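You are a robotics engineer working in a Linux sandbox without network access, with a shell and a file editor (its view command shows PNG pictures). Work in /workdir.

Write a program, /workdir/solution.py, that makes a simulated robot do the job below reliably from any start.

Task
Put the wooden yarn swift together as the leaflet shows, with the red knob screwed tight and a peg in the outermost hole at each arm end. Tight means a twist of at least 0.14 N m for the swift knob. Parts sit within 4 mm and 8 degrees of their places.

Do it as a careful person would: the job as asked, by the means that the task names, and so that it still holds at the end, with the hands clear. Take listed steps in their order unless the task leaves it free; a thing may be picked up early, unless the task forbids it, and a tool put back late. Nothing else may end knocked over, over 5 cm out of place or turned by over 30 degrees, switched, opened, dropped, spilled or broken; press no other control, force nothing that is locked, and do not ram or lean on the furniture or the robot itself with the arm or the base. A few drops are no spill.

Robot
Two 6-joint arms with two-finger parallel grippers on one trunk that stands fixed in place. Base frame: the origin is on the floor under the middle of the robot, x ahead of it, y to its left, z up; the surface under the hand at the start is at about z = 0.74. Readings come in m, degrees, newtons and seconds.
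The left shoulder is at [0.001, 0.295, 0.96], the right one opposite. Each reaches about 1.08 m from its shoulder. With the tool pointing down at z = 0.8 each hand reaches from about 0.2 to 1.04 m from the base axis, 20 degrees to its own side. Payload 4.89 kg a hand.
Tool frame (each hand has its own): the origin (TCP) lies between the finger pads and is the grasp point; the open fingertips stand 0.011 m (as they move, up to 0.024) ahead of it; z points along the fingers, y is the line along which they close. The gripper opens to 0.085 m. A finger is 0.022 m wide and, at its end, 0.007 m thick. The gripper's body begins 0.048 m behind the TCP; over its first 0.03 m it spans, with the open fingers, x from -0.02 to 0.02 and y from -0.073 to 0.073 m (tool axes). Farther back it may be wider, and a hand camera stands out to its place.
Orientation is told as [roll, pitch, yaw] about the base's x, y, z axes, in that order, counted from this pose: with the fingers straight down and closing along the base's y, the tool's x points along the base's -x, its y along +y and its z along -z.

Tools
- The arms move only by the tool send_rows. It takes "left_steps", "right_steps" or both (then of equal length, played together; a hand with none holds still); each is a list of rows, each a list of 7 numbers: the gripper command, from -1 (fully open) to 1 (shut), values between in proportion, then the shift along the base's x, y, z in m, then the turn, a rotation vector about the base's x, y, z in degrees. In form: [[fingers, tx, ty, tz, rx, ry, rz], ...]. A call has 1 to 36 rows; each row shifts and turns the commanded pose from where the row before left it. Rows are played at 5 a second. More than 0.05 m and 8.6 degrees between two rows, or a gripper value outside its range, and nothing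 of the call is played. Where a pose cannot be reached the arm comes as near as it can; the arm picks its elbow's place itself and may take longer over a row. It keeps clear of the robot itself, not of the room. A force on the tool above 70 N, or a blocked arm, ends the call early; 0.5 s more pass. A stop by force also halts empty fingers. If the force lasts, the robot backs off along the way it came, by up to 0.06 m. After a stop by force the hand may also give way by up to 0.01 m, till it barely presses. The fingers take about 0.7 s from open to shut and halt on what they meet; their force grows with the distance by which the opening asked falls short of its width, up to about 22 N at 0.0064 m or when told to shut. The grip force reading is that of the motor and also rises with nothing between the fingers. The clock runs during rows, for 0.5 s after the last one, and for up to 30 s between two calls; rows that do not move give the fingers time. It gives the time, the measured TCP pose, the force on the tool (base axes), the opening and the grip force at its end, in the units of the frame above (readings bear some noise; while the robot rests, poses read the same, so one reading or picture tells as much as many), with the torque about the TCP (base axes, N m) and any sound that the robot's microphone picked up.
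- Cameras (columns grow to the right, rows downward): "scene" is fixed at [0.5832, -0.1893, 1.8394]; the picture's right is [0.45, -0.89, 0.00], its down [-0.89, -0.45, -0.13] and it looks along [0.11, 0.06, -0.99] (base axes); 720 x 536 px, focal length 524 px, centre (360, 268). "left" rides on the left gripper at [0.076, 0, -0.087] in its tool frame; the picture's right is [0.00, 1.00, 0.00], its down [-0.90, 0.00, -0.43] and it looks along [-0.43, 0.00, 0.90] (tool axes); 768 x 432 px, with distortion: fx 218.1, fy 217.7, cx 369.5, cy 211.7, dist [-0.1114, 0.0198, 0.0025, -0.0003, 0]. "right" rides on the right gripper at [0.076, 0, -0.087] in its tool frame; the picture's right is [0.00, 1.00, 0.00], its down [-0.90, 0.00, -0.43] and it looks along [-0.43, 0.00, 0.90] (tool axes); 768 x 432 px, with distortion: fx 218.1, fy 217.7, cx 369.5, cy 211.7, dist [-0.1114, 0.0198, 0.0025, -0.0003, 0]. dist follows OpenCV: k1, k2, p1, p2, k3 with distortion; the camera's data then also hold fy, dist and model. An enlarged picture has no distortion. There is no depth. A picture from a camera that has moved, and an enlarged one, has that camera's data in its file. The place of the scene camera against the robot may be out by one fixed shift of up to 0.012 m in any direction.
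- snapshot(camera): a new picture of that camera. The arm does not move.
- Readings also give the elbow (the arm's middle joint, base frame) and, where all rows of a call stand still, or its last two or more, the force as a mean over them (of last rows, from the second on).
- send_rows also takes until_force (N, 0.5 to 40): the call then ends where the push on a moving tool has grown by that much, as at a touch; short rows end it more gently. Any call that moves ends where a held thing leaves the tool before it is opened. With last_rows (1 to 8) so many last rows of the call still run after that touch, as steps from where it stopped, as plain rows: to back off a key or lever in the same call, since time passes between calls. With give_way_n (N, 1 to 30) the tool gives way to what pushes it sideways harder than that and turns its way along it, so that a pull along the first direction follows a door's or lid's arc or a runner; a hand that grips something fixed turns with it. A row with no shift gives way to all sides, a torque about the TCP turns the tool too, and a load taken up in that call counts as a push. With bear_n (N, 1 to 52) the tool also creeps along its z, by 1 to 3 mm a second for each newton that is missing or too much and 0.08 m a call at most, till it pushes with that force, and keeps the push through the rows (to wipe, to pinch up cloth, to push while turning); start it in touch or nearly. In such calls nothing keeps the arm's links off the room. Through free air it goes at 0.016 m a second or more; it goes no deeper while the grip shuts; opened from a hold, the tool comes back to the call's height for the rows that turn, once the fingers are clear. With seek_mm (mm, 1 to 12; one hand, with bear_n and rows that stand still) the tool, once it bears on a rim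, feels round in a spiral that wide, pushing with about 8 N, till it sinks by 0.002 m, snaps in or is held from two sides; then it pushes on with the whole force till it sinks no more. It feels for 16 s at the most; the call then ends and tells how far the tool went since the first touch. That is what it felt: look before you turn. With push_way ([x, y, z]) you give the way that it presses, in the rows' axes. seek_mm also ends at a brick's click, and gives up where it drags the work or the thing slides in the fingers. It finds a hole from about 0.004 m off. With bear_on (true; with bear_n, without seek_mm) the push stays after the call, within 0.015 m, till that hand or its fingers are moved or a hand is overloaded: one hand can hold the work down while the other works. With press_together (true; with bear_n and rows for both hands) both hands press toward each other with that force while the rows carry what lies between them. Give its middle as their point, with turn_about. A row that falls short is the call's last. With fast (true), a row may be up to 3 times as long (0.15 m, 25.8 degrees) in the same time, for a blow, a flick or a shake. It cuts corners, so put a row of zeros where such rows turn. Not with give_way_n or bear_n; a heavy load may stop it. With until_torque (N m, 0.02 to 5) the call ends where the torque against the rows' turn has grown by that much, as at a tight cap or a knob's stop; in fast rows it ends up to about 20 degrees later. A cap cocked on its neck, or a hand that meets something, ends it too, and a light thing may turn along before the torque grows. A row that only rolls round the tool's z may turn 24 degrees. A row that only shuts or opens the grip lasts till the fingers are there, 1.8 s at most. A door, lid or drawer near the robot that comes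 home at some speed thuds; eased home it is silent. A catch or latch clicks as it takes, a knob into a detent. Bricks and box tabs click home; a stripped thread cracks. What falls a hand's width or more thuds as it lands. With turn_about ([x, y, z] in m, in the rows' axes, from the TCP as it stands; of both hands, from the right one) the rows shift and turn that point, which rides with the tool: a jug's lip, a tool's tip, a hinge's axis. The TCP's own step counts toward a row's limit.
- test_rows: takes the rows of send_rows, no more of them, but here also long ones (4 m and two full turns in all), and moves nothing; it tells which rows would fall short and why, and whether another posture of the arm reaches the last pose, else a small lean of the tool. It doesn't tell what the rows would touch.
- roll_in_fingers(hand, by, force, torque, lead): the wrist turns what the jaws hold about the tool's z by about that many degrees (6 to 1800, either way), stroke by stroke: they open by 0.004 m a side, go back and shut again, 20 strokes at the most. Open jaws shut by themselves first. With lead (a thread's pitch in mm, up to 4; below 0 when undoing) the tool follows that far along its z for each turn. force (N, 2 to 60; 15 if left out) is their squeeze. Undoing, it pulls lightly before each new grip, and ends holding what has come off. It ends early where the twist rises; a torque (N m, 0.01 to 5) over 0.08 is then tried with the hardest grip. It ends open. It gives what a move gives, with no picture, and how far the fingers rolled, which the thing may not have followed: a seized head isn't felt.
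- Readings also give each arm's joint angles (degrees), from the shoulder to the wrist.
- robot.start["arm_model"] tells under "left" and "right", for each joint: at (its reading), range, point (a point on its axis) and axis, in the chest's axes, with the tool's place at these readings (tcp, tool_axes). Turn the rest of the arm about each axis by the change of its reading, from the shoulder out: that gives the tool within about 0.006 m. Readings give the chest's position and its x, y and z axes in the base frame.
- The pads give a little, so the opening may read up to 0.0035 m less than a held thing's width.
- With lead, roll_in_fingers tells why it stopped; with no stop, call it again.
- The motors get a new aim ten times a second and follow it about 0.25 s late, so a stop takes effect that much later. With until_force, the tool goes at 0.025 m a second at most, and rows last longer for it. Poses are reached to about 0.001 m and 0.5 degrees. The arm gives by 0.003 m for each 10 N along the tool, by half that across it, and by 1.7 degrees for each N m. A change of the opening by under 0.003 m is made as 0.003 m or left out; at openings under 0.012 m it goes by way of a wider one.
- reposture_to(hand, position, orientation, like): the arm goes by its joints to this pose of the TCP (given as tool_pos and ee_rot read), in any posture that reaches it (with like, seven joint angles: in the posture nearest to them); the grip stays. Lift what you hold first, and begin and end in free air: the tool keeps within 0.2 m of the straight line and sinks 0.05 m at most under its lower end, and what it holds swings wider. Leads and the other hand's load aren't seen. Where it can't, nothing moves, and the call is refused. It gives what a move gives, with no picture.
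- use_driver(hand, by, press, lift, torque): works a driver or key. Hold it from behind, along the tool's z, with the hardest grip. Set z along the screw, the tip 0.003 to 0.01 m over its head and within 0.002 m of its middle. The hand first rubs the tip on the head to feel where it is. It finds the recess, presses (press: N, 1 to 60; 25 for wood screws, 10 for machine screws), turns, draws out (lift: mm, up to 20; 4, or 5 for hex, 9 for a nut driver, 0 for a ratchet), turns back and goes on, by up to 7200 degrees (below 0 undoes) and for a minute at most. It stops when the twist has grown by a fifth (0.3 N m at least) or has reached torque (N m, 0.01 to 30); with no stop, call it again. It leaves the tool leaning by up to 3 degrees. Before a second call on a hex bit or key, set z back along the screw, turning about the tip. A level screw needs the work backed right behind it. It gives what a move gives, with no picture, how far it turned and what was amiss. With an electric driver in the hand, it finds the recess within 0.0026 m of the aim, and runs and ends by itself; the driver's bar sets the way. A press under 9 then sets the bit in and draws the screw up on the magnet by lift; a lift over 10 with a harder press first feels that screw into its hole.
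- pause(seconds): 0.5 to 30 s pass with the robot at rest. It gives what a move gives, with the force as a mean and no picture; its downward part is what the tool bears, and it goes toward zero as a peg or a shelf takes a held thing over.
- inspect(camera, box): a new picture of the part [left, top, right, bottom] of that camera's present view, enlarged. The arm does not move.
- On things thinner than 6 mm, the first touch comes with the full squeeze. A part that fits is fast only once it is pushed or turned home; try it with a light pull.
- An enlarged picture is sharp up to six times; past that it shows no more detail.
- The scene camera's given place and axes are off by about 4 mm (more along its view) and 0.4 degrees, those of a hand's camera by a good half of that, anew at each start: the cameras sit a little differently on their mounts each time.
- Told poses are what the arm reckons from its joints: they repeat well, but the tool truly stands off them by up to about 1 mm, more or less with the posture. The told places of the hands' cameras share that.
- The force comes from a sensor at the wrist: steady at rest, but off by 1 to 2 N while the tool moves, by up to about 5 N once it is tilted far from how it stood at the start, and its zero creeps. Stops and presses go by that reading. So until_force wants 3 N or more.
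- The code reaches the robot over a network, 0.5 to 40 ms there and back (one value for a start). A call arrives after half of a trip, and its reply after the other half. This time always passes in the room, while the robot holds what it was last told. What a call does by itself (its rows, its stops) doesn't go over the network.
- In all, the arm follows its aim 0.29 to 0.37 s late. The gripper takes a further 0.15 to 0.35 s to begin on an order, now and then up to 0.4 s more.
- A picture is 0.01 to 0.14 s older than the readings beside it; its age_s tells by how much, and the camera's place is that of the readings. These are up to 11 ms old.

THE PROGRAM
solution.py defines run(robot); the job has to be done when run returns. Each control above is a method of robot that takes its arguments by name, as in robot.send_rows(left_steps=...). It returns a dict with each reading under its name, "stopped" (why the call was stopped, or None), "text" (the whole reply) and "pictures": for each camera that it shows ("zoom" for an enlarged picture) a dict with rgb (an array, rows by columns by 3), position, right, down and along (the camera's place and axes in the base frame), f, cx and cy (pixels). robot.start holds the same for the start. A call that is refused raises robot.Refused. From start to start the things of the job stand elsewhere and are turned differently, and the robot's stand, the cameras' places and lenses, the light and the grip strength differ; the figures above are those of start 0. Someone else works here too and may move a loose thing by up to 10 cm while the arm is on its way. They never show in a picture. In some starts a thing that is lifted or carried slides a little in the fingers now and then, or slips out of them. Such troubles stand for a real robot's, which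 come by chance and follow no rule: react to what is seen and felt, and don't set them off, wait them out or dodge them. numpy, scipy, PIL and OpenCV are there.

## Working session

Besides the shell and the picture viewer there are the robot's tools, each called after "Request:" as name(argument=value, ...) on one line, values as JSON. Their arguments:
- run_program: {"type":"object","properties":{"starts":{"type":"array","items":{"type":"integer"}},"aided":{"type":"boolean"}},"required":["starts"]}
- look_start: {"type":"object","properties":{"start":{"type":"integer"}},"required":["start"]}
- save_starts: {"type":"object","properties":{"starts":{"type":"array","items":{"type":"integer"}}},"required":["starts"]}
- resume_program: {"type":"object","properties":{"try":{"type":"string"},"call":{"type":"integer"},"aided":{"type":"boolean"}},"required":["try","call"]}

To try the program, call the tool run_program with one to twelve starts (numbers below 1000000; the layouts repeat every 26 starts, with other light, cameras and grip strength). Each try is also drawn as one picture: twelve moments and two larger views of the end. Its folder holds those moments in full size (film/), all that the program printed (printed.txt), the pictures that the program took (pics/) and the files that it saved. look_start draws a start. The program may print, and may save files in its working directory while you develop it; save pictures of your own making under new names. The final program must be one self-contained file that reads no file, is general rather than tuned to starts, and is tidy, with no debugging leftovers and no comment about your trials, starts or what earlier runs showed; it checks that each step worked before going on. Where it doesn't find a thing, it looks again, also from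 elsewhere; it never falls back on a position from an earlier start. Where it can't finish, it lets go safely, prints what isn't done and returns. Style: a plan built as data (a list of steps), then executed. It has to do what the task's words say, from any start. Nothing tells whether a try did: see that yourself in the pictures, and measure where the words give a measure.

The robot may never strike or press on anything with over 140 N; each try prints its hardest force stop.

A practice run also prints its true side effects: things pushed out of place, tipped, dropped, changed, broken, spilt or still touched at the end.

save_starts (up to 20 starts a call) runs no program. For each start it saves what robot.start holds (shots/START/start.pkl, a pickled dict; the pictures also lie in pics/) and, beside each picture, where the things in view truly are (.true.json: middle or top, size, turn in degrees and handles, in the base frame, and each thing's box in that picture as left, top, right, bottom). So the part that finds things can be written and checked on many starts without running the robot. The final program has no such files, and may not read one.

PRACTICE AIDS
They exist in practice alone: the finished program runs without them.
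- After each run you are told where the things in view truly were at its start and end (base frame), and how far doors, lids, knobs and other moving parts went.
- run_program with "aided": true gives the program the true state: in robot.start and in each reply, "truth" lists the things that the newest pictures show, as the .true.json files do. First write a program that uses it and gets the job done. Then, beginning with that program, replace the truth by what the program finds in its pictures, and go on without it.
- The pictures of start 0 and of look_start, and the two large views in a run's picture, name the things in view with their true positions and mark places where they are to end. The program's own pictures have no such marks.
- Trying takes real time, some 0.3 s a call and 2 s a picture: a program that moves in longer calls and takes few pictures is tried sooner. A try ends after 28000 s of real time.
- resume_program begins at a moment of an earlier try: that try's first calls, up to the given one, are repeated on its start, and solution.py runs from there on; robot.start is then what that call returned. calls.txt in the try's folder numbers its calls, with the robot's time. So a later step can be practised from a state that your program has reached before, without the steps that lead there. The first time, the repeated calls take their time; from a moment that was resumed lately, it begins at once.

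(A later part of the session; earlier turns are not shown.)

```bash
cd /workdir; diff -ru backups/src_076 src | head -700
```

```text
diff -ru backups/src_076/f_bench.py src/f_bench.py
--- backups/src_076/f_bench.py	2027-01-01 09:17:52.373828768 +0000
+++ src/f_bench.py	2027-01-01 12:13:01.467008591 +0000
@@ -178,20 +178,25 @@
         yield Grip(shifted(tool, UP * shape.height - corner), opening, abs(lean) / 20 + abs(twist) / 12)
 
 
-def hooks_on(washer):
-    """Ways to move a washer along x with shut fingertips, each with whether they have to bear down.
+def hooks_on(thing):
+    """Ways to move a small thing along x with shut fingertips, each with whether they have to bear down.
 
-    They go behind its rim or with a corner into its hole or, if it stands on its edge, on top of it.
+    They go on top of it or, if it is a washer that lies flat, behind its rim or with a corner into its hole.
     """
     tips = [(x * MM, y * MM, reach_of_fingers(0) + 2 * MM) for x in (-11, 11) for y in (-7, 7)]
-    ways = [(0, yaw, (0, 0, 16)) for yaw in range(0, 360, 45)]
-    if slant(washer.pose) < 45:
+    lying = slant(thing.pose) > 45
+    if thing.shape is WASHER and not lying:
         ways = [(0, yaw, (-25, 0, 1.5)) for yaw in (90, 270)] + [(30, yaw, (0, 0, 1.5)) for yaw in range(45, 360, 90)]
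+    else:
+        top = thing.shape.size[0 if lying else 2] / MM / 2
+        leans, aheads = ((0, 25, 45, -25), (0, 30)) if thing.shape is PEG else ([0], [0])
+        ways = [(lean, yaw, (ahead, aside, top)) for lean, ahead, aside in itertools.product(leans, aheads, (0, 4, -4))
+                for yaw in range(0, 360, 90 if lean else 45)]
     for lean, yaw, spot in ways:
         tool = pose_of(rotation=turn((0, lean, 0))) @ tool_pose((0, 0, 0), yaw)
         corners = apply(tool, tips)
         lowest = corners[corners[:, 2] < corners[:, 2].min() + MM].mean(0)
-        yield Grip(shifted(tool, np.array(spot) * MM - lowest), 0.0, 0), spot[0] == 0
+        yield Grip(shifted(tool, np.array(spot) * MM - lowest), 0.0, 0), spot[0] >= 0
 
 
 Stance = namedtuple("Stance", "cost pose opening")
@@ -329,22 +334,27 @@
     return [entry[1:] for entry in sorted(found, key=lambda entry: entry[0])]
 
 
-def drags_of(bench, washer):
-    """Straight shifts that take a washer out to the open table without running it into anything, the best first.
+def drags_of(bench, thing):
+    """Straight shifts that take a small thing out to the open table without running it into anything, the best first.
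 
-    One that stands on its edge is to be tipped over rather than rolled.
+    What could roll is rather to go along its axis. A peg must, and it may graze things on the way.
     """
-    def gap_at(point):
-        return min(bench.map.inside(point), *(footprint_gap(*other, point) for other in bench.besides(washer)))
-
-    middle, found = apply(washer.pose, WASHER.middle), []
-    lift = UP * (2 if gap_at(middle) > 0 else 6) * MM
-    for way in map(along, range(0, 360, 15)):
-        for length in np.arange(0.01, 0.11, 0.01):
-            if bench.room_for(washer, shifted(washer.pose, way * length + lift)) <= 0:
+    def gap_at(points):
+        gaps = [bench.map.inside(points), *(footprint_gap(*other, points) for other in bench.besides(thing))]
+        return np.min(gaps)
+
+    shape, axis, found = thing.shape, thing.pose[:3, 2], []
+    middle, is_peg = apply(thing.pose, shape.middle), shape is PEG
+    core = middle + np.outer((-1, 0, 1), axis) * 43 * MM * is_peg
+    body = apply(thing.pose, shape.hull() * ((0.4, 0.4, 1) if is_peg else 1))
+    body += UP * (2 if gap_at(middle) > 0 else 6) * MM
+    for way in map(along, bearing(axis) + np.arange(0, 360, 180 if is_peg else 15)):
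+        for length in np.arange(0.01, 0.125, 0.01):
+            if bench.gap(np.pad(body + way * length, ((0, 0), (0, 1))), thing) <= 0:
                 break
-            gap = gap_at(middle + way * length)
-            if gap > 20 * MM and length > 25 * MM:
-                cost = 10 * length + ramp(gap, 40 * MM, 20 * MM) - abs(way @ washer.pose[:3, 2]) ** 2
+            end = core + way * length
+            gap = gap_at(end) - shape.size[0] / 2
+            if length > 25 * MM and (bench.map.inside(end).min() > 20 * MM if is_peg else gap > 4 * MM):
+                cost = 10 * length + 1.5 * ramp(gap, 24 * MM, 4 * MM) - abs(way @ axis) ** 2
                 found.append((cost, way * length))
     return [shift for _, shift in sorted(found, key=lambda entry: entry[0])[:30]]
diff -ru backups/src_076/g_looking.py src/g_looking.py
--- backups/src_076/g_looking.py	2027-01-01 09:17:52.373708507 +0000
+++ src/g_looking.py	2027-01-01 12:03:15.487132146 +0000
@@ -19,9 +19,6 @@
 BERTH = 14 * MM
 SLIDE = 20 * MM
 
-# How far a part may seem to stand out of its seat.
-PROUD = 4.5 * MM
-
 PARKED = {"left": (0.50, 0.52, 1.05), "right": (0.50, -0.68, 1.05)}
 
 
@@ -203,8 +200,8 @@
             guess = nudge(arm.pose, (0, 0, 0, 0, tilt, 0)) @ level(seat.out, 0, 0)
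             fit = locate([view], group(end, [(arm.shape, arm.pose)]), guess, 14 * MM, 4, 2 if tilt else 0.5,
                          self.bench.near(mouth, arm))
-            best = max(best, fit, key=lambda fit: fit.score)
-            if best.score > 0.85:
+            best = max(best, fit._replace(score=fit.score - 0.02 * abs(tilt)), key=lambda fit: fit.score)
+            if best.score > 0.83:
                 break
         if best.score < 0.4:
             raise Trouble("the end of the arm is not where it was")
@@ -227,7 +224,7 @@
         view, place = (self.sight_hole if seat.out else self.sight_pin)(hand, seat)
         return view, level(*place, yaw_of(self.place_of(seat)))
 
-    def pose_in_seat(self, hand, thing, seat, proud=PROUD):
+    def pose_in_seat(self, hand, thing, seat, proud):
         """The pose of a part in a seat, if a close-up shows it there and no more than so proud."""
         view, place = self.sight_seat(hand, seat)
         place = place @ level(0, 0, 0, 180 * (abs(wrap(yaw_of(thing.pose) - yaw_of(place))) > 90))
@@ -242,17 +239,21 @@
             return None
         return level(*place[:2, 3], TABLE + seat.height, yaw_of(fit.pose))
 
-    def holds_peg(self, seat):
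-        """Look at a hole in an arm, from two sides if need be. Returns whether a peg sits in it."""
-        place = self.place_of(seat)
-        peg = next((thing for thing in self.bench.swift() if thing.seat == seat), Thing("peg", PEG, place))
-        point = apply(place, PEG.middle)
+    def pose_in_hole(self, peg, seat, proud):
+        """Look at a hole in an arm, from two sides if need be. Returns the pose of a peg if one sits in it."""
+        point = apply(self.place_of(seat), PEG.middle)
         hand = min(self.hands, key=lambda hand: overreach(hand, point, 0))
         for sight in SEEK_VIEWS[::2]:
             self.travel(hand, hand.drawn_in(self.view_from(hand, point, 0, 0, *sight, distance=0.28)))
-            if self.pose_in_seat(hand, peg, seat) is not None:
-                return True
-        return False
+            pose = self.pose_in_seat(hand, peg, seat, proud)
+            if pose is not None:
+                return pose
+        return None
+
+    def holds_peg(self, seat):
+        stand_in = Thing("peg", PEG, self.place_of(seat))
+        peg = next((thing for thing in self.bench.swift() if thing.seat == seat), stand_in)
+        return self.pose_in_hole(peg, seat, 4 * MM) is not None
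 
     def check_pegs(self):
         """See which holes hold pegs; a knock may have swung the arms by quarter turns. Returns those not seen."""
diff -ru backups/src_076/h_steps.py src/h_steps.py
--- backups/src_076/h_steps.py	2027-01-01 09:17:52.373845608 +0000
+++ src/h_steps.py	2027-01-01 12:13:01.467323722 +0000
@@ -32,6 +32,13 @@
                 best = min(best, (cost, hand, thing, grip, start), key=lambda entry: entry[0])
         return best[1:]
 
+    def can_grip_at(self, thing, pose, goal=None):
+        """Whether a thing could be moved, to a goal if there is one, if it lay in some other pose."""
+        now, thing.pose = thing.pose, pose
+        way = self.choose_grip([thing], goal, loose=True)
+        thing.pose = now
+        return bool(way)
+
     def approach(self, hand, thing, grip, stance, lift=HOVER):
         """Look at a thing from above it and line the fingers up. Returns the pose that they have to sink to."""
         twin = inverse(thing.pose) @ stance.pose
@@ -162,15 +169,14 @@
 
     def lay_aside(self, thing, goal=None):
         """Set a thing up out of the way or, if it has tumbled too awkwardly, lay it so that it can be gripped."""
-        if thing.shape is WASHER and not self.choose_grip([thing], None, loose=True):
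+        if thing.shape.round and not self.choose_grip([thing], None, loose=True):
             return self.drag_clear(thing)
         if thing.tumbled and not thing.shape.round:
             hand = self.roll_upright(thing)
             return self.put_down(hand, self.spots_for(thing, [hand])[0])
         spots, lying = self.spots_for(thing, self.hands)
         goal = next(iter(spots), None) if goal is None else goal
-        handy = (spot for spot in lying * bool(thing.tumbled)
-                 if self.choose_grip([Thing(thing.name, thing.shape, spot)], goal, loose=True))
+        handy = (spot for spot in lying * bool(thing.tumbled) if self.can_grip_at(thing, spot, goal))
         self.lay(thing, itertools.chain(spots * (thing.shape is not PEG), handy))
 
     def choose_slide(self, thing):
@@ -214,33 +220,35 @@
         if not self.look_at(hand, bar, 20 * MM):
             raise Trouble(f"the {bar.name} did not slide along")
 
-    def choose_drag(self, washer):
-        """The hand, press and stance with which a washer can be moved toward the open table, and how."""
-        drags = drags_of(self.bench, washer)
-        for (press, bears), shift, hand in itertools.product(hooks_on(washer), drags, self.hands):
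-            start = level(*apply(washer.pose, WASHER.middle), bearing(shift))
-            shift = unit(shift) * 30 * MM if bears else shift
+    def choose_drag(self, thing):
+        """The hand, press and stance with which a small thing can be moved toward the open table, and how."""
+        drags, opening = drags_of(self.bench, thing), thing.shape.size[1] + 30 * MM
+        enough = [shift for shift in drags if self.can_grip_at(thing, shifted(thing.pose, shift))]
+        ways = (itertools.product(hooks_on(thing), shifts, self.hands) for shifts in (enough, drags))
+        for (press, bears), shift, hand in itertools.chain(*ways):
+            start = level(*apply(thing.pose, thing.shape.middle), bearing(shift))
+            shift = unit(shift) * 30 * MM if bears and thing.shape is WASHER else shift
             path = [(shifted(start, shift * share), 0) for share in np.linspace(0, 1, 5)]
-            if all(hand.strain(pose @ press.tool) < 1.5 and self.bench.room(hand, pose @ press.tool, gap, washer) > MM
-                   for pose, gap in path + [(raised(start, 25 * MM), 62 * MM)]):
+            if all(hand.strain(pose @ press.tool) < 1.5 and self.bench.room(hand, pose @ press.tool, gap, thing) > MM
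+                   for pose, gap in path + [(raised(start, 25 * MM), opening)]):
                 return hand, press, Stance(0, start, 0), shift, bears
-        raise Trouble("the fingers cannot get at the washer")
+        raise Trouble(f"the fingers cannot get at the {thing.name}")
 
-    def drag_clear(self, washer):
-        """Move a washer with the shut fingertips until it lies where it can be gripped."""
+    def drag_clear(self, thing):
+        """Move a small thing with the shut fingertips until it lies where it can be gripped."""
         for _ in range(4):
-            hand, press, stance, shift, bears = self.choose_drag(washer)
-            self.touch_down(hand, washer, press, stance)
+            hand, press, stance, shift, bears = self.choose_drag(thing)
+            self.touch_down(hand, thing, press, stance)
             path = [hand.aim] * 4 + hand.between(hand.aim, shifted(hand.aim, shift), 3 * MM)
             if bears:
                 hand.press(path, 3)
             else:
                 hand.play([raised(pose, MM) for pose in path], until_force=6)
             hand.move(raised(hand.aim, HOVER), pace=10 * MM)
-            washer.pose, washer.doubted = shifted(washer.pose, shift / 2), True
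+            thing.pose, thing.doubted = shifted(thing.pose, shift / 2), True
             if self.survey():
-                raise Trouble("the washer was moved out of sight")
-            if self.choose_grip([washer], None, loose=True):
+                raise Trouble(f"the {thing.name} was moved out of sight")
+            if self.choose_grip([thing], None, loose=True):
                 return
 
 
@@ -248,7 +256,7 @@
 
 # The twist in N m at which the knob is tight, and how often a step is tried.
 TIGHT = 0.14
-TRIES = 7
+TRIES = 10
 
 # How far forward and sideways a hand may step, in millimetres, to see past its load.
 SIDESTEPS = [(0, 0), (45, 0), (0, 45), (0, -45), (45, 45), (45, -45), (25, 0), (-30, 55), (-30, -55)]
@@ -272,16 +280,15 @@
         things = [thing for thing in self.bench.things if thing.shape is seat.shape and not thing.seated]
         things.sort(key=lambda thing: apart(thing.pose, goal))
         things = [thing for thing in things if not thing.racked][:1] or things
-        way = self.choose_grip(things, goal, loose=False)
-        if not way:
+        for _ in range(3):
+            way = self.choose_grip(things, goal, loose=False)
+            if way:
+                way[1].seat = seat
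+                self.take(*way)
+                return way[0]
             things = things[:1]
             self.lay_aside(things[0], goal)
-            way = self.choose_grip(things, goal, loose=False)
-        if not way:
-            raise Trouble(f"the {things[0].name} cannot be gripped where it lies")
-        way[1].seat = seat
-        self.take(*way)
-        return way[0]
+        raise Trouble(f"the {things[0].name} cannot be gripped where it lies")
 
     def way_to(self, thing):
         """How to grip a part that stands on the swift."""
@@ -335,10 +342,12 @@
             hand.move(raised(hand.aim, seat.entry + 14 * MM - left), pace=6 * MM)
         raise Trouble(f"the {hand.held.name} does not go into its place")
 
-    def confirm(self, hand, thing, proud=PROUD):
+    def confirm(self, hand, thing, proud=4.5 * MM):
         """Check with a close-up that a part sits in its seat, and no more than so proud of it."""
         thing.pose = raised(thing.pose, TABLE + thing.seat.height - thing.pose[2, 3])
         pose = self.pose_in_seat(hand, thing, thing.seat, proud)
+        if pose is None and thing.shape is PEG:
+            pose = self.pose_in_hole(thing, thing.seat, proud)
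         if pose is None:
             raise thing.doubt("is not in its place")
         thing.settle_at(pose)
@@ -348,7 +357,11 @@
 
         The arm sags under the push, so the peg is leant outward to suit. Returns whether it went all the way in.
         """
-        def is_free(pose):
+        def twisted(yaw):
+            return hand.aim @ hand.hold @ level(0, 0, 0, yaw) @ inverse(hand.hold)
+
+        def is_free(yaw):
+            pose = twisted(yaw)
             return hand.posture(pose)[0] < 0.996 and self.bench.room(hand, pose, hand.width, hand.held) > 3 * MM
 
         peg = hand.aim @ hand.hold
@@ -357,13 +370,11 @@
         hand.press(hand.between(hand.aim, leant, MM, 0.5), 6)
         for _ in range(8):
             before = hand.pose[2, 3]
-            strokes = [hand.aim @ hand.hold @ level(0, 0, 0, yaw) @ inverse(hand.hold)
-                       for yaw in (5, 10, 15, 10, 5, 0, -5, -10, -15, -10, -5, 0) * 3]
-            hand.press([pose if is_free(pose) else hand.aim for pose in strokes], 6)
+            limits = [[0, *itertools.takewhile(is_free, way * np.array([5, 10, 15]))][-1] for way in (-1, 1)]
+            yaws = np.clip((5, 10, 15, 10, 5, 0, -5, -10, -15, -10, -5, 0) * 3, *limits)
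+            hand.press([twisted(yaw) for yaw in yaws], 6)
             depth = TABLE + seat.height - (hand.pose @ hand.hold)[2, 3]
-            if depth > 22 * MM:
-                raise Trouble("the arm does not bear the peg")
-            if before - hand.pose[2, 3] < 0.5 * MM:
+            if before - hand.pose[2, 3] < 0.5 * MM or depth > 18 * MM:
                 break
         return depth > 4 * MM
 
@@ -436,10 +447,18 @@
         return any(map(self.turn_arms, angles))
 
     def free_hands(self):
-        """Draw the hands out of the work and put what they hold back where it came from, or else aside."""
+        """Draw the hands out of the work and put what they hold back where it came from, or else aside.
+
+        A peg that has entered its hole is left there, as pulling on it would drag the swift along.
+        """
         for hand in self.hands:
             thing = hand.held
             if thing:
+                thing.pose = hand.pose @ hand.hold
+            if thing and thing.shape is PEG and self.stands_in(thing):
+                self.let_go(hand, hand.width + 14 * MM)
+                thing.doubted = True
+            elif thing:
                 lift = TABLE + PIN.height + 15 * MM - (hand.aim @ hand.hold)[2, 3]
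                 hand.move(raised(hand.aim, max(0.0, lift)), pace=6 * MM)
                 home, thing.taken_from = thing.taken_from, []
@@ -614,9 +633,7 @@
         hand = self.take_for(seat)
         for _ in range(3):
             tool, stance = self.line_up(hand, seat)
-            if not hand.sink(tool[2, 3] - 13 * MM, 1.2 * MM, 3):
-                raise Trouble("the peg missed the arm")
-            if self.twist_in(hand, seat):
+            if hand.sink(tool[2, 3] - 13 * MM, 1.2 * MM, 3) and self.twist_in(hand, seat):
                 return self.leave_peg(hand, tool, stance, 2.8 * MM)
             hand.move(raised(tool, seat.entry + 14 * MM), pace=4 * MM)
         raise Trouble("the peg does not go into its hole")
```

```bash
cd /workdir; cat src/h_steps.py | sed -n 1,330p
```

```text
# ---------------------------------------------------------------- picking up and putting down

class Handler(Looker):
    """Moves loose things about on the table."""

    def __init__(self, robot):
        super().__init__(robot)
        self.site = None

    def stance_at(self, hand, thing, goal, hold):
        poses = twins(thing.shape, raised(goal, 5 * MM if thing.shape is WASHER else 0))
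        lift = max(HOVER, TABLE + PIN.height + 15 * MM - goal[2, 3])
        return best_stance(self.bench, hand, thing, poses, inverse(hold), thing.shape.width_in(hold), lift)

    def choose_grip(self, things, goal, loose):
        """The hand, thing and grip with which picking up and, if there is a goal, putting there go most easily.

        Of like things, the earlier ones in the list are preferred.
        """
        best, shape = (np.inf,), things[0].shape
        for grip in sorted(grips_of(things[0], loose), key=lambda grip: grip.cost):
            for hand, (rank, thing) in itertools.product(self.hands, enumerate(things)):
                if grip.cost >= best[0]:
                    break
                poses = [thing.pose] if thing.tumbled else twins(shape, thing.pose)
                start = best_stance(self.bench, hand, thing, poses, grip.tool, grip.width)
                cost = grip.cost + start.cost + 0.4 * rank
                if cost < best[0] and goal is not None:
                    cost += self.stance_at(hand, thing, goal, inverse(grip.tool)).cost
                best = min(best, (cost, hand, thing, grip, start), key=lambda entry: entry[0])
        return best[1:]

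    def can_grip_at(self, thing, pose, goal=None):
        """Whether a thing could be moved, to a goal if there is one, if it lay in some other pose."""
        now, thing.pose = thing.pose, pose
        way = self.choose_grip([thing], goal, loose=True)
        thing.pose = now
        return bool(way)

    def approach(self, hand, thing, grip, stance, lift=HOVER):
        """Look at a thing from above it and line the fingers up. Returns the pose that they have to sink to."""
        twin = inverse(thing.pose) @ stance.pose
        hand.opening = max(stance.opening, thing.shape.size[1] + 30 * MM)
        self.travel(hand, raised(stance.pose @ grip.tool, lift))
        if not self.look_at(hand, thing):
            raise thing.doubt("is not where it was")
        thing.pose = raised(thing.pose @ twin, (stance.pose - thing.pose @ twin)[2, 3])
        hand.opening = stance.opening
        hand.settle(raised(thing.pose @ grip.tool, lift - 10 * MM), play=0.6 * MM)
        return thing.pose @ grip.tool

    def grasp(self, hand, thing, grip, stance):
        """Close the fingers on a thing. For a washer that lies about, their tips first feel for what it lies on."""
        tool = self.approach(hand, thing, grip, stance)
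        if hand.sink(tool[2, 3], 3.5 * MM, 5) and (hand.pose - tool)[2, 3] > 2 * MM:
            raise thing.doubt("has something beside it that the fingers met")
        if thing.shape is WASHER and not thing.racked:
            hand.opening = grip.width + 6 * MM
            hand.play([hand.aim])
            hand.sink(tool[2, 3] - 5.5 * MM, 0.6 * MM, 3)
        hand.set_opening(0.0)
        if abs(hand.width - grip.width) > 3 * MM:
            hand.set_opening(stance.opening)
            raise thing.doubt("did not come between the fingers as it should")
        hand.held, hand.hold = thing, inverse(raised(tool, (hand.pose - tool)[2, 3])) @ thing.pose

    def take(self, hand, thing, grip, stance):
        """Grip a thing and lift it clear."""
        self.grasp(hand, thing, grip, stance)
        thing.taken_from, thing.racked = [thing.pose] * bool(thing.flat or thing.racked), False
        hand.move(raised(hand.aim, (30 if thing.shape is PEG else 15) * MM), pace=8 * MM)

    def let_go(self, hand, opening):
        """Open the fingers and rise clear of what they held."""
        thing, hand.held = hand.held, None
        thing.pose = hand.pose @ hand.hold
        hand.set_opening(opening)
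        hand.move(raised(hand.aim, HOVER), pace=10 * MM)

    def lower(self, hand, tool, entry, notch):
        """Feel the held thing down toward a tool pose, past any mere catch. Returns how far above that it rests."""
        for height, pace in ((entry - 5 * MM, 1.2 * MM), (notch + 4 * MM, 3 * MM), (-3 * MM, 1.2 * MM)):
            while (before := (hand.pose - tool)[2, 3]) > height and hand.sink(tool[2, 3] + height, pace):
                left = (hand.pose - tool)[2, 3]
                if not 2 * MM < left < min(before - MM, entry - 3 * MM):
                    return left
        return (hand.pose - tool)[2, 3]

    def put_down(self, hand, spots):
        """Put the held thing on the first of some spots that the hand can manage, or the next if it meets something.

        If it comes to rest too high at both, it hangs lower in the fingers than was seen, and is on the table.
        """
        thing = hand.held
        stances = (self.stance_at(hand, thing, spot, hand.hold) for spot in spots)
        stances, tries = itertools.islice((stance for stance in stances if stance.pose is not None), 2), 0
        for tries, stance in enumerate(stances, 1):
            self.travel(hand, raised(stance.pose, HOVER) @ inverse(hand.hold))
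            self.measure_hold(hand)
            tool = stance.pose @ inverse(hand.hold)
            hand.move(raised(tool, 35 * MM))
            if self.lower(hand, tool, 45 * MM, 4 * MM) < 6 * MM:
                break
        else:
            if tries < 2:
                raise Trouble(f"the {thing.name} cannot be put down there")
        self.let_go(hand, stance.opening)
        thing.pose = stance.pose
        if not self.look_at(hand, thing):
            raise thing.doubt("does not lie as it should")

    def hand_over(self, giver, quarters):
        """Pass the held bar to the other hand, which takes it as if it lay rolled by so many quarter turns."""
        bar, tool, taker = giver.held, inverse(giver.hold), self.other(giver)
        grip = min(rolled_grips(bar.shape, quarters), key=lambda grip: grip.tool[0, 3] * tool[0, 3])
        pose = meeting_pose(bar.shape, {giver: tool, taker: grip.tool})
        self.travel(giver, pose @ tool)
        taker.opening = WIDEST
        self.cross(taker, pose @ grip.tool @ DRAWN_BACK)
        taker.move(pose @ grip.tool, pace=8 * MM)
        taker.set_opening(0.0)
        taken = abs(taker.width - grip.width) < 3 * MM
        if taken:
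            giver.held, taker.held, taker.hold = None, bar, inverse(grip.tool)
        free = giver if taken else taker
        free.set_opening(WIDEST)
        free.move(free.aim @ DRAWN_BACK, pace=10 * MM)
        self.park(free)
        if not taken:
            raise Trouble(f"the {taker.name} hand did not get hold of the {bar.name}")
        return taker

    def roll_upright(self, bar):
        """Pick up a bar that lies on its side or back and bring it the right way up. Returns the hand that has it."""
        way, quarters = self.choose_grip([bar], None, loose=True), quarters_of(bar.pose)
        if not way:
            raise Trouble(f"the {bar.name} cannot be gripped where it lies")
        self.take(*way)
        hand = way[0]
        while quarters:
            quarters -= np.sign(quarters)
            hand = self.hand_over(hand, quarters)
        return hand

    def lay(self, thing, spots):
        """Move a thing to the first of some spots on the table that can be managed."""
        if not thing.shape.round and self.is_far(thing):
            self.slide_near(thing)
        for spot in spots:
            way = self.choose_grip([thing], spot, loose=True)
            if way:
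                self.take(*way)
                return self.put_down(way[0], [spot])
        raise Trouble(f"there is no way to move the {thing.name}")

    def spots_for(self, thing, hands):
        """Poses for a thing out of the way on the table: standing, and lying on its side or back."""
        shape = thing.shape
        spots = free_spots(self.bench, hands, thing, outline_at(self.site, thing))
        spots = spots or free_spots(self.bench, hands, thing, [])
        if shape.round:
            ways = [(shape.size[0], turn(UP * yaw) @ turn((0, 90, 0)))
                    for yaw in range(0, 360, 30) if shape is not WASHER]
        else:
            ways = [(shape.size[2 - quarters % 2], turn((90 * quarters, 0, 0))) for quarters in (1, 2, 3)]
        return spots, [spot @ shape.posed(UP * height / 2, rotation) for spot in spots for height, rotation in ways]

    def lay_aside(self, thing, goal=None):
        """Set a thing up out of the way or, if it has tumbled too awkwardly, lay it so that it can be gripped."""
        if thing.shape.round and not self.choose_grip([thing], None, loose=True):
            return self.drag_clear(thing)
        if thing.tumbled and not thing.shape.round:
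            hand = self.roll_upright(thing)
            return self.put_down(hand, self.spots_for(thing, [hand])[0])
        spots, lying = self.spots_for(thing, self.hands)
        goal = next(iter(spots), None) if goal is None else goal
        handy = (spot for spot in lying * bool(thing.tumbled) if self.can_grip_at(thing, spot, goal))
        self.lay(thing, itertools.chain(spots * (thing.shape is not PEG), handy))

    def choose_slide(self, thing):
        """A shift that brings a far thing near, what is in its way, and the hand and press that can do it."""
        ways = [(hand, press, best_stance(self.bench, hand, thing, twins(thing.shape, thing.pose), press.tool,
                                          press.width, 25 * MM))
                for hand, press in itertools.product(self.hands, presses_on(thing.shape))]
        ways = sorted((way for way in ways if way[2].pose is not None), key=lambda way: way[1].cost + way[2].cost)
        slides = slides_of(self.bench, self.hands, thing)
        for (shift, blockers), (hand, press, stance) in itertools.product(slides, ways):
            path = [shifted(stance.pose, shift * share) @ press.tool for share in np.linspace(1, 0, 12)]
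            if all(np.isfinite(hand.strain(pose))
                   and self.bench.room(hand, pose, press.width, thing, *blockers) > 6 * MM for pose in path):
                return shift, blockers, hand, press, stance
        raise Trouble(f"the {thing.name} lies out of reach")

    def is_far(self, thing):
        """Whether a thing lies too far off to be gripped well."""
        if min(overreach(hand, thing.pose[:3, 3], 0.9) for hand in self.hands) < 0:
            return False
        way = self.choose_grip([thing], None, loose=True)
        return not way or way[2].cost + way[3].cost > 3

    def touch_down(self, hand, thing, press, stance):
        """Set the fingertips down on or beside a thing."""
        height = self.approach(hand, thing, press, stance._replace(opening=press.width), 25 * MM)[2, 3]
        if not hand.sink(height - 12 * MM, 1.5 * MM) or hand.pose[2, 3] > height + 6 * MM:
            raise thing.doubt("was missed by the fingertips")

    def slide_near(self, bar):
        """Slide a bar nearer with the fingertips on top of it, once what lies in its way has been moved."""
        shift, blockers, hand, press, stance = self.choose_slide(bar)
        lane = [(bar.shape, shifted(bar.pose, shift * share)) for share in np.linspace(0, 1, 8)]
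        for blocker in blockers:
            self.lay(blocker, free_spots(self.bench, self.hands, blocker, lane))
        self.touch_down(hand, bar, press, stance)
        hand.press([hand.aim] * 8, 9)
        hand.press(hand.between(hand.aim, shifted(hand.aim, shift), 7 * MM), 9)
        bar.pose, hand.opening = shifted(bar.pose, shift), WIDEST
        hand.move(raised(hand.aim, HOVER), pace=10 * MM)
        if not self.look_at(hand, bar, 20 * MM):
            raise Trouble(f"the {bar.name} did not slide along")

    def choose_drag(self, thing):
        """The hand, press and stance with which a small thing can be moved toward the open table, and how."""
        drags, opening = drags_of(self.bench, thing), thing.shape.size[1] + 30 * MM
        enough = [shift for shift in drags if self.can_grip_at(thing, shifted(thing.pose, shift))]
        ways = (itertools.product(hooks_on(thing), shifts, self.hands) for shifts in (enough, drags))
        for (press, bears), shift, hand in itertools.chain(*ways):
            start = level(*apply(thing.pose, thing.shape.middle), bearing(shift))
            shift = unit(shift) * 30 * MM if bears and thing.shape is WASHER else shift
            path = [(shifted(start, shift * share), 0) for share in np.linspace(0, 1, 5)]
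            if all(hand.strain(pose @ press.tool) < 1.5 and self.bench.room(hand, pose @ press.tool, gap, thing) > MM
                   for pose, gap in path + [(raised(start, 25 * MM), opening)]):
                return hand, press, Stance(0, start, 0), shift, bears
        raise Trouble(f"the fingers cannot get at the {thing.name}")

    def drag_clear(self, thing):
        """Move a small thing with the shut fingertips until it lies where it can be gripped."""
        for _ in range(4):
            hand, press, stance, shift, bears = self.choose_drag(thing)
            self.touch_down(hand, thing, press, stance)
            path = [hand.aim] * 4 + hand.between(hand.aim, shifted(hand.aim, shift), 3 * MM)
            if bears:
                hand.press(path, 3)
            else:
                hand.play([raised(pose, MM) for pose in path], until_force=6)
            hand.move(raised(hand.aim, HOVER), pace=10 * MM)
            thing.pose, thing.doubted = shifted(thing.pose, shift / 2), True
            if self.survey():
                raise Trouble(f"the {thing.name} was moved out of sight")
            if self.choose_grip([thing], None, loose=True):
                return


# ---------------------------------------------------------------- building

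# The twist in N m at which the knob is tight, and how often a step is tried.
TIGHT = 0.14
TRIES = 10

# How far forward and sideways a hand may step, in millimetres, to see past its load.
SIDESTEPS = [(0, 0), (45, 0), (0, 45), (0, -45), (45, 45), (45, -45), (25, 0), (-30, 55), (-30, -55)]


class Worker(Handler):
    """Puts the parts on the swift."""

    def stands_in(self, thing):
        """Whether a part has entered the seat that it was taken to."""
        if thing.seat is None or thing.seated:
            return False
        place = self.place_of(thing.seat)
        square = thing.shape.round or abs(wrap(yaw_of(thing.pose) - yaw_of(place), 180)) < 5
        return square and apart(thing.pose, place) < 7 * MM and slant(thing.pose) < 8 \
            and (thing.pose - place)[2, 3] < thing.seat.entry - 2 * MM

    def take_for(self, seat):
        """Pick up a part for a seat: a stray one, else a near one. If no grip suits, it is first laid better."""
        goal = self.place_of(seat)
        things = [thing for thing in self.bench.things if thing.shape is seat.shape and not thing.seated]
        things.sort(key=lambda thing: apart(thing.pose, goal))
        things = [thing for thing in things if not thing.racked][:1] or things
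        for _ in range(3):
            way = self.choose_grip(things, goal, loose=False)
            if way:
                way[1].seat = seat
                self.take(*way)
                return way[0]
            things = things[:1]
            self.lay_aside(things[0], goal)
        raise Trouble(f"the {things[0].name} cannot be gripped where it lies")

    def way_to(self, thing):
        """How to grip a part that stands on the swift."""
        way = self.choose_grip([thing], None, loose=False)
        if not way:
            raise thing.doubt("cannot be gripped where it stands")
        return way

    def look_past_load(self, hand, tool, target):
        """Go near a tool pose, to where the camera sees a target point past the held thing."""
        marks = target + np.vstack([ring(9 * MM)[0][::4] * 9 * MM, UP * -8 * MM])
        ahead = along(bearing(-tool[:3, 0]))
        for forward, sideways in SIDESTEPS:
            pose = shifted(tool, (ahead * forward + np.cross(UP, ahead) * sideways) * MM)
            eye = (pose @ hand.camera)[:3, 3]
            hidden = gripper_shape(hand.width).hides(pose, marks, eye)
            hidden |= hand.held.shape.hides(pose @ hand.hold, marks, eye)
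            if not hidden.any() and np.isfinite(hand.strain(pose)) and self.room_on_way(hand, [pose]) > 8 * MM:
                return self.travel(hand, pose)
        self.travel(hand, tool)

    def line_up(self, hand, seat):
        """Bring the held part just over its seat. Returns the tool's pose with the part seated, and the stance."""
        thing, goal = hand.held, self.place_of(seat)
        stance = self.stance_at(hand, thing, goal, hand.hold)
        if stance.pose is None:
            raise Trouble(f"the {thing.name} sits badly in the fingers")
        yaw, clear = yaw_of(stance.pose), seat.entry + seat.notch + BERTH + SLIDE * (thing.shape is PEG)
        mouth = goal[:3, 3] + UP * (seat.entry + seat.notch)
        self.look_past_load(hand, raised(level(*goal[:3, 3], yaw), clear) @ inverse(hand.hold), mouth)
        if self.measure_hold(hand) < 0.6 and thing.shape is PEG:
            raise Trouble("the peg hangs badly in the fingers")
        _, seen = self.sight_seat(hand, seat)
        yaw += 0 if thing.shape.round else wrap(yaw_of(seen) - yaw, 180)
        tool = level(*seen[:3, 3], yaw) @ inverse(hand.hold)
        hand.move(raised(tool, clear), pace=10 * MM)
        hand.settle(raised(tool, seat.entry + 4 * MM), apply(hand.hold, UP * seat.notch))
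        return tool, stance
```

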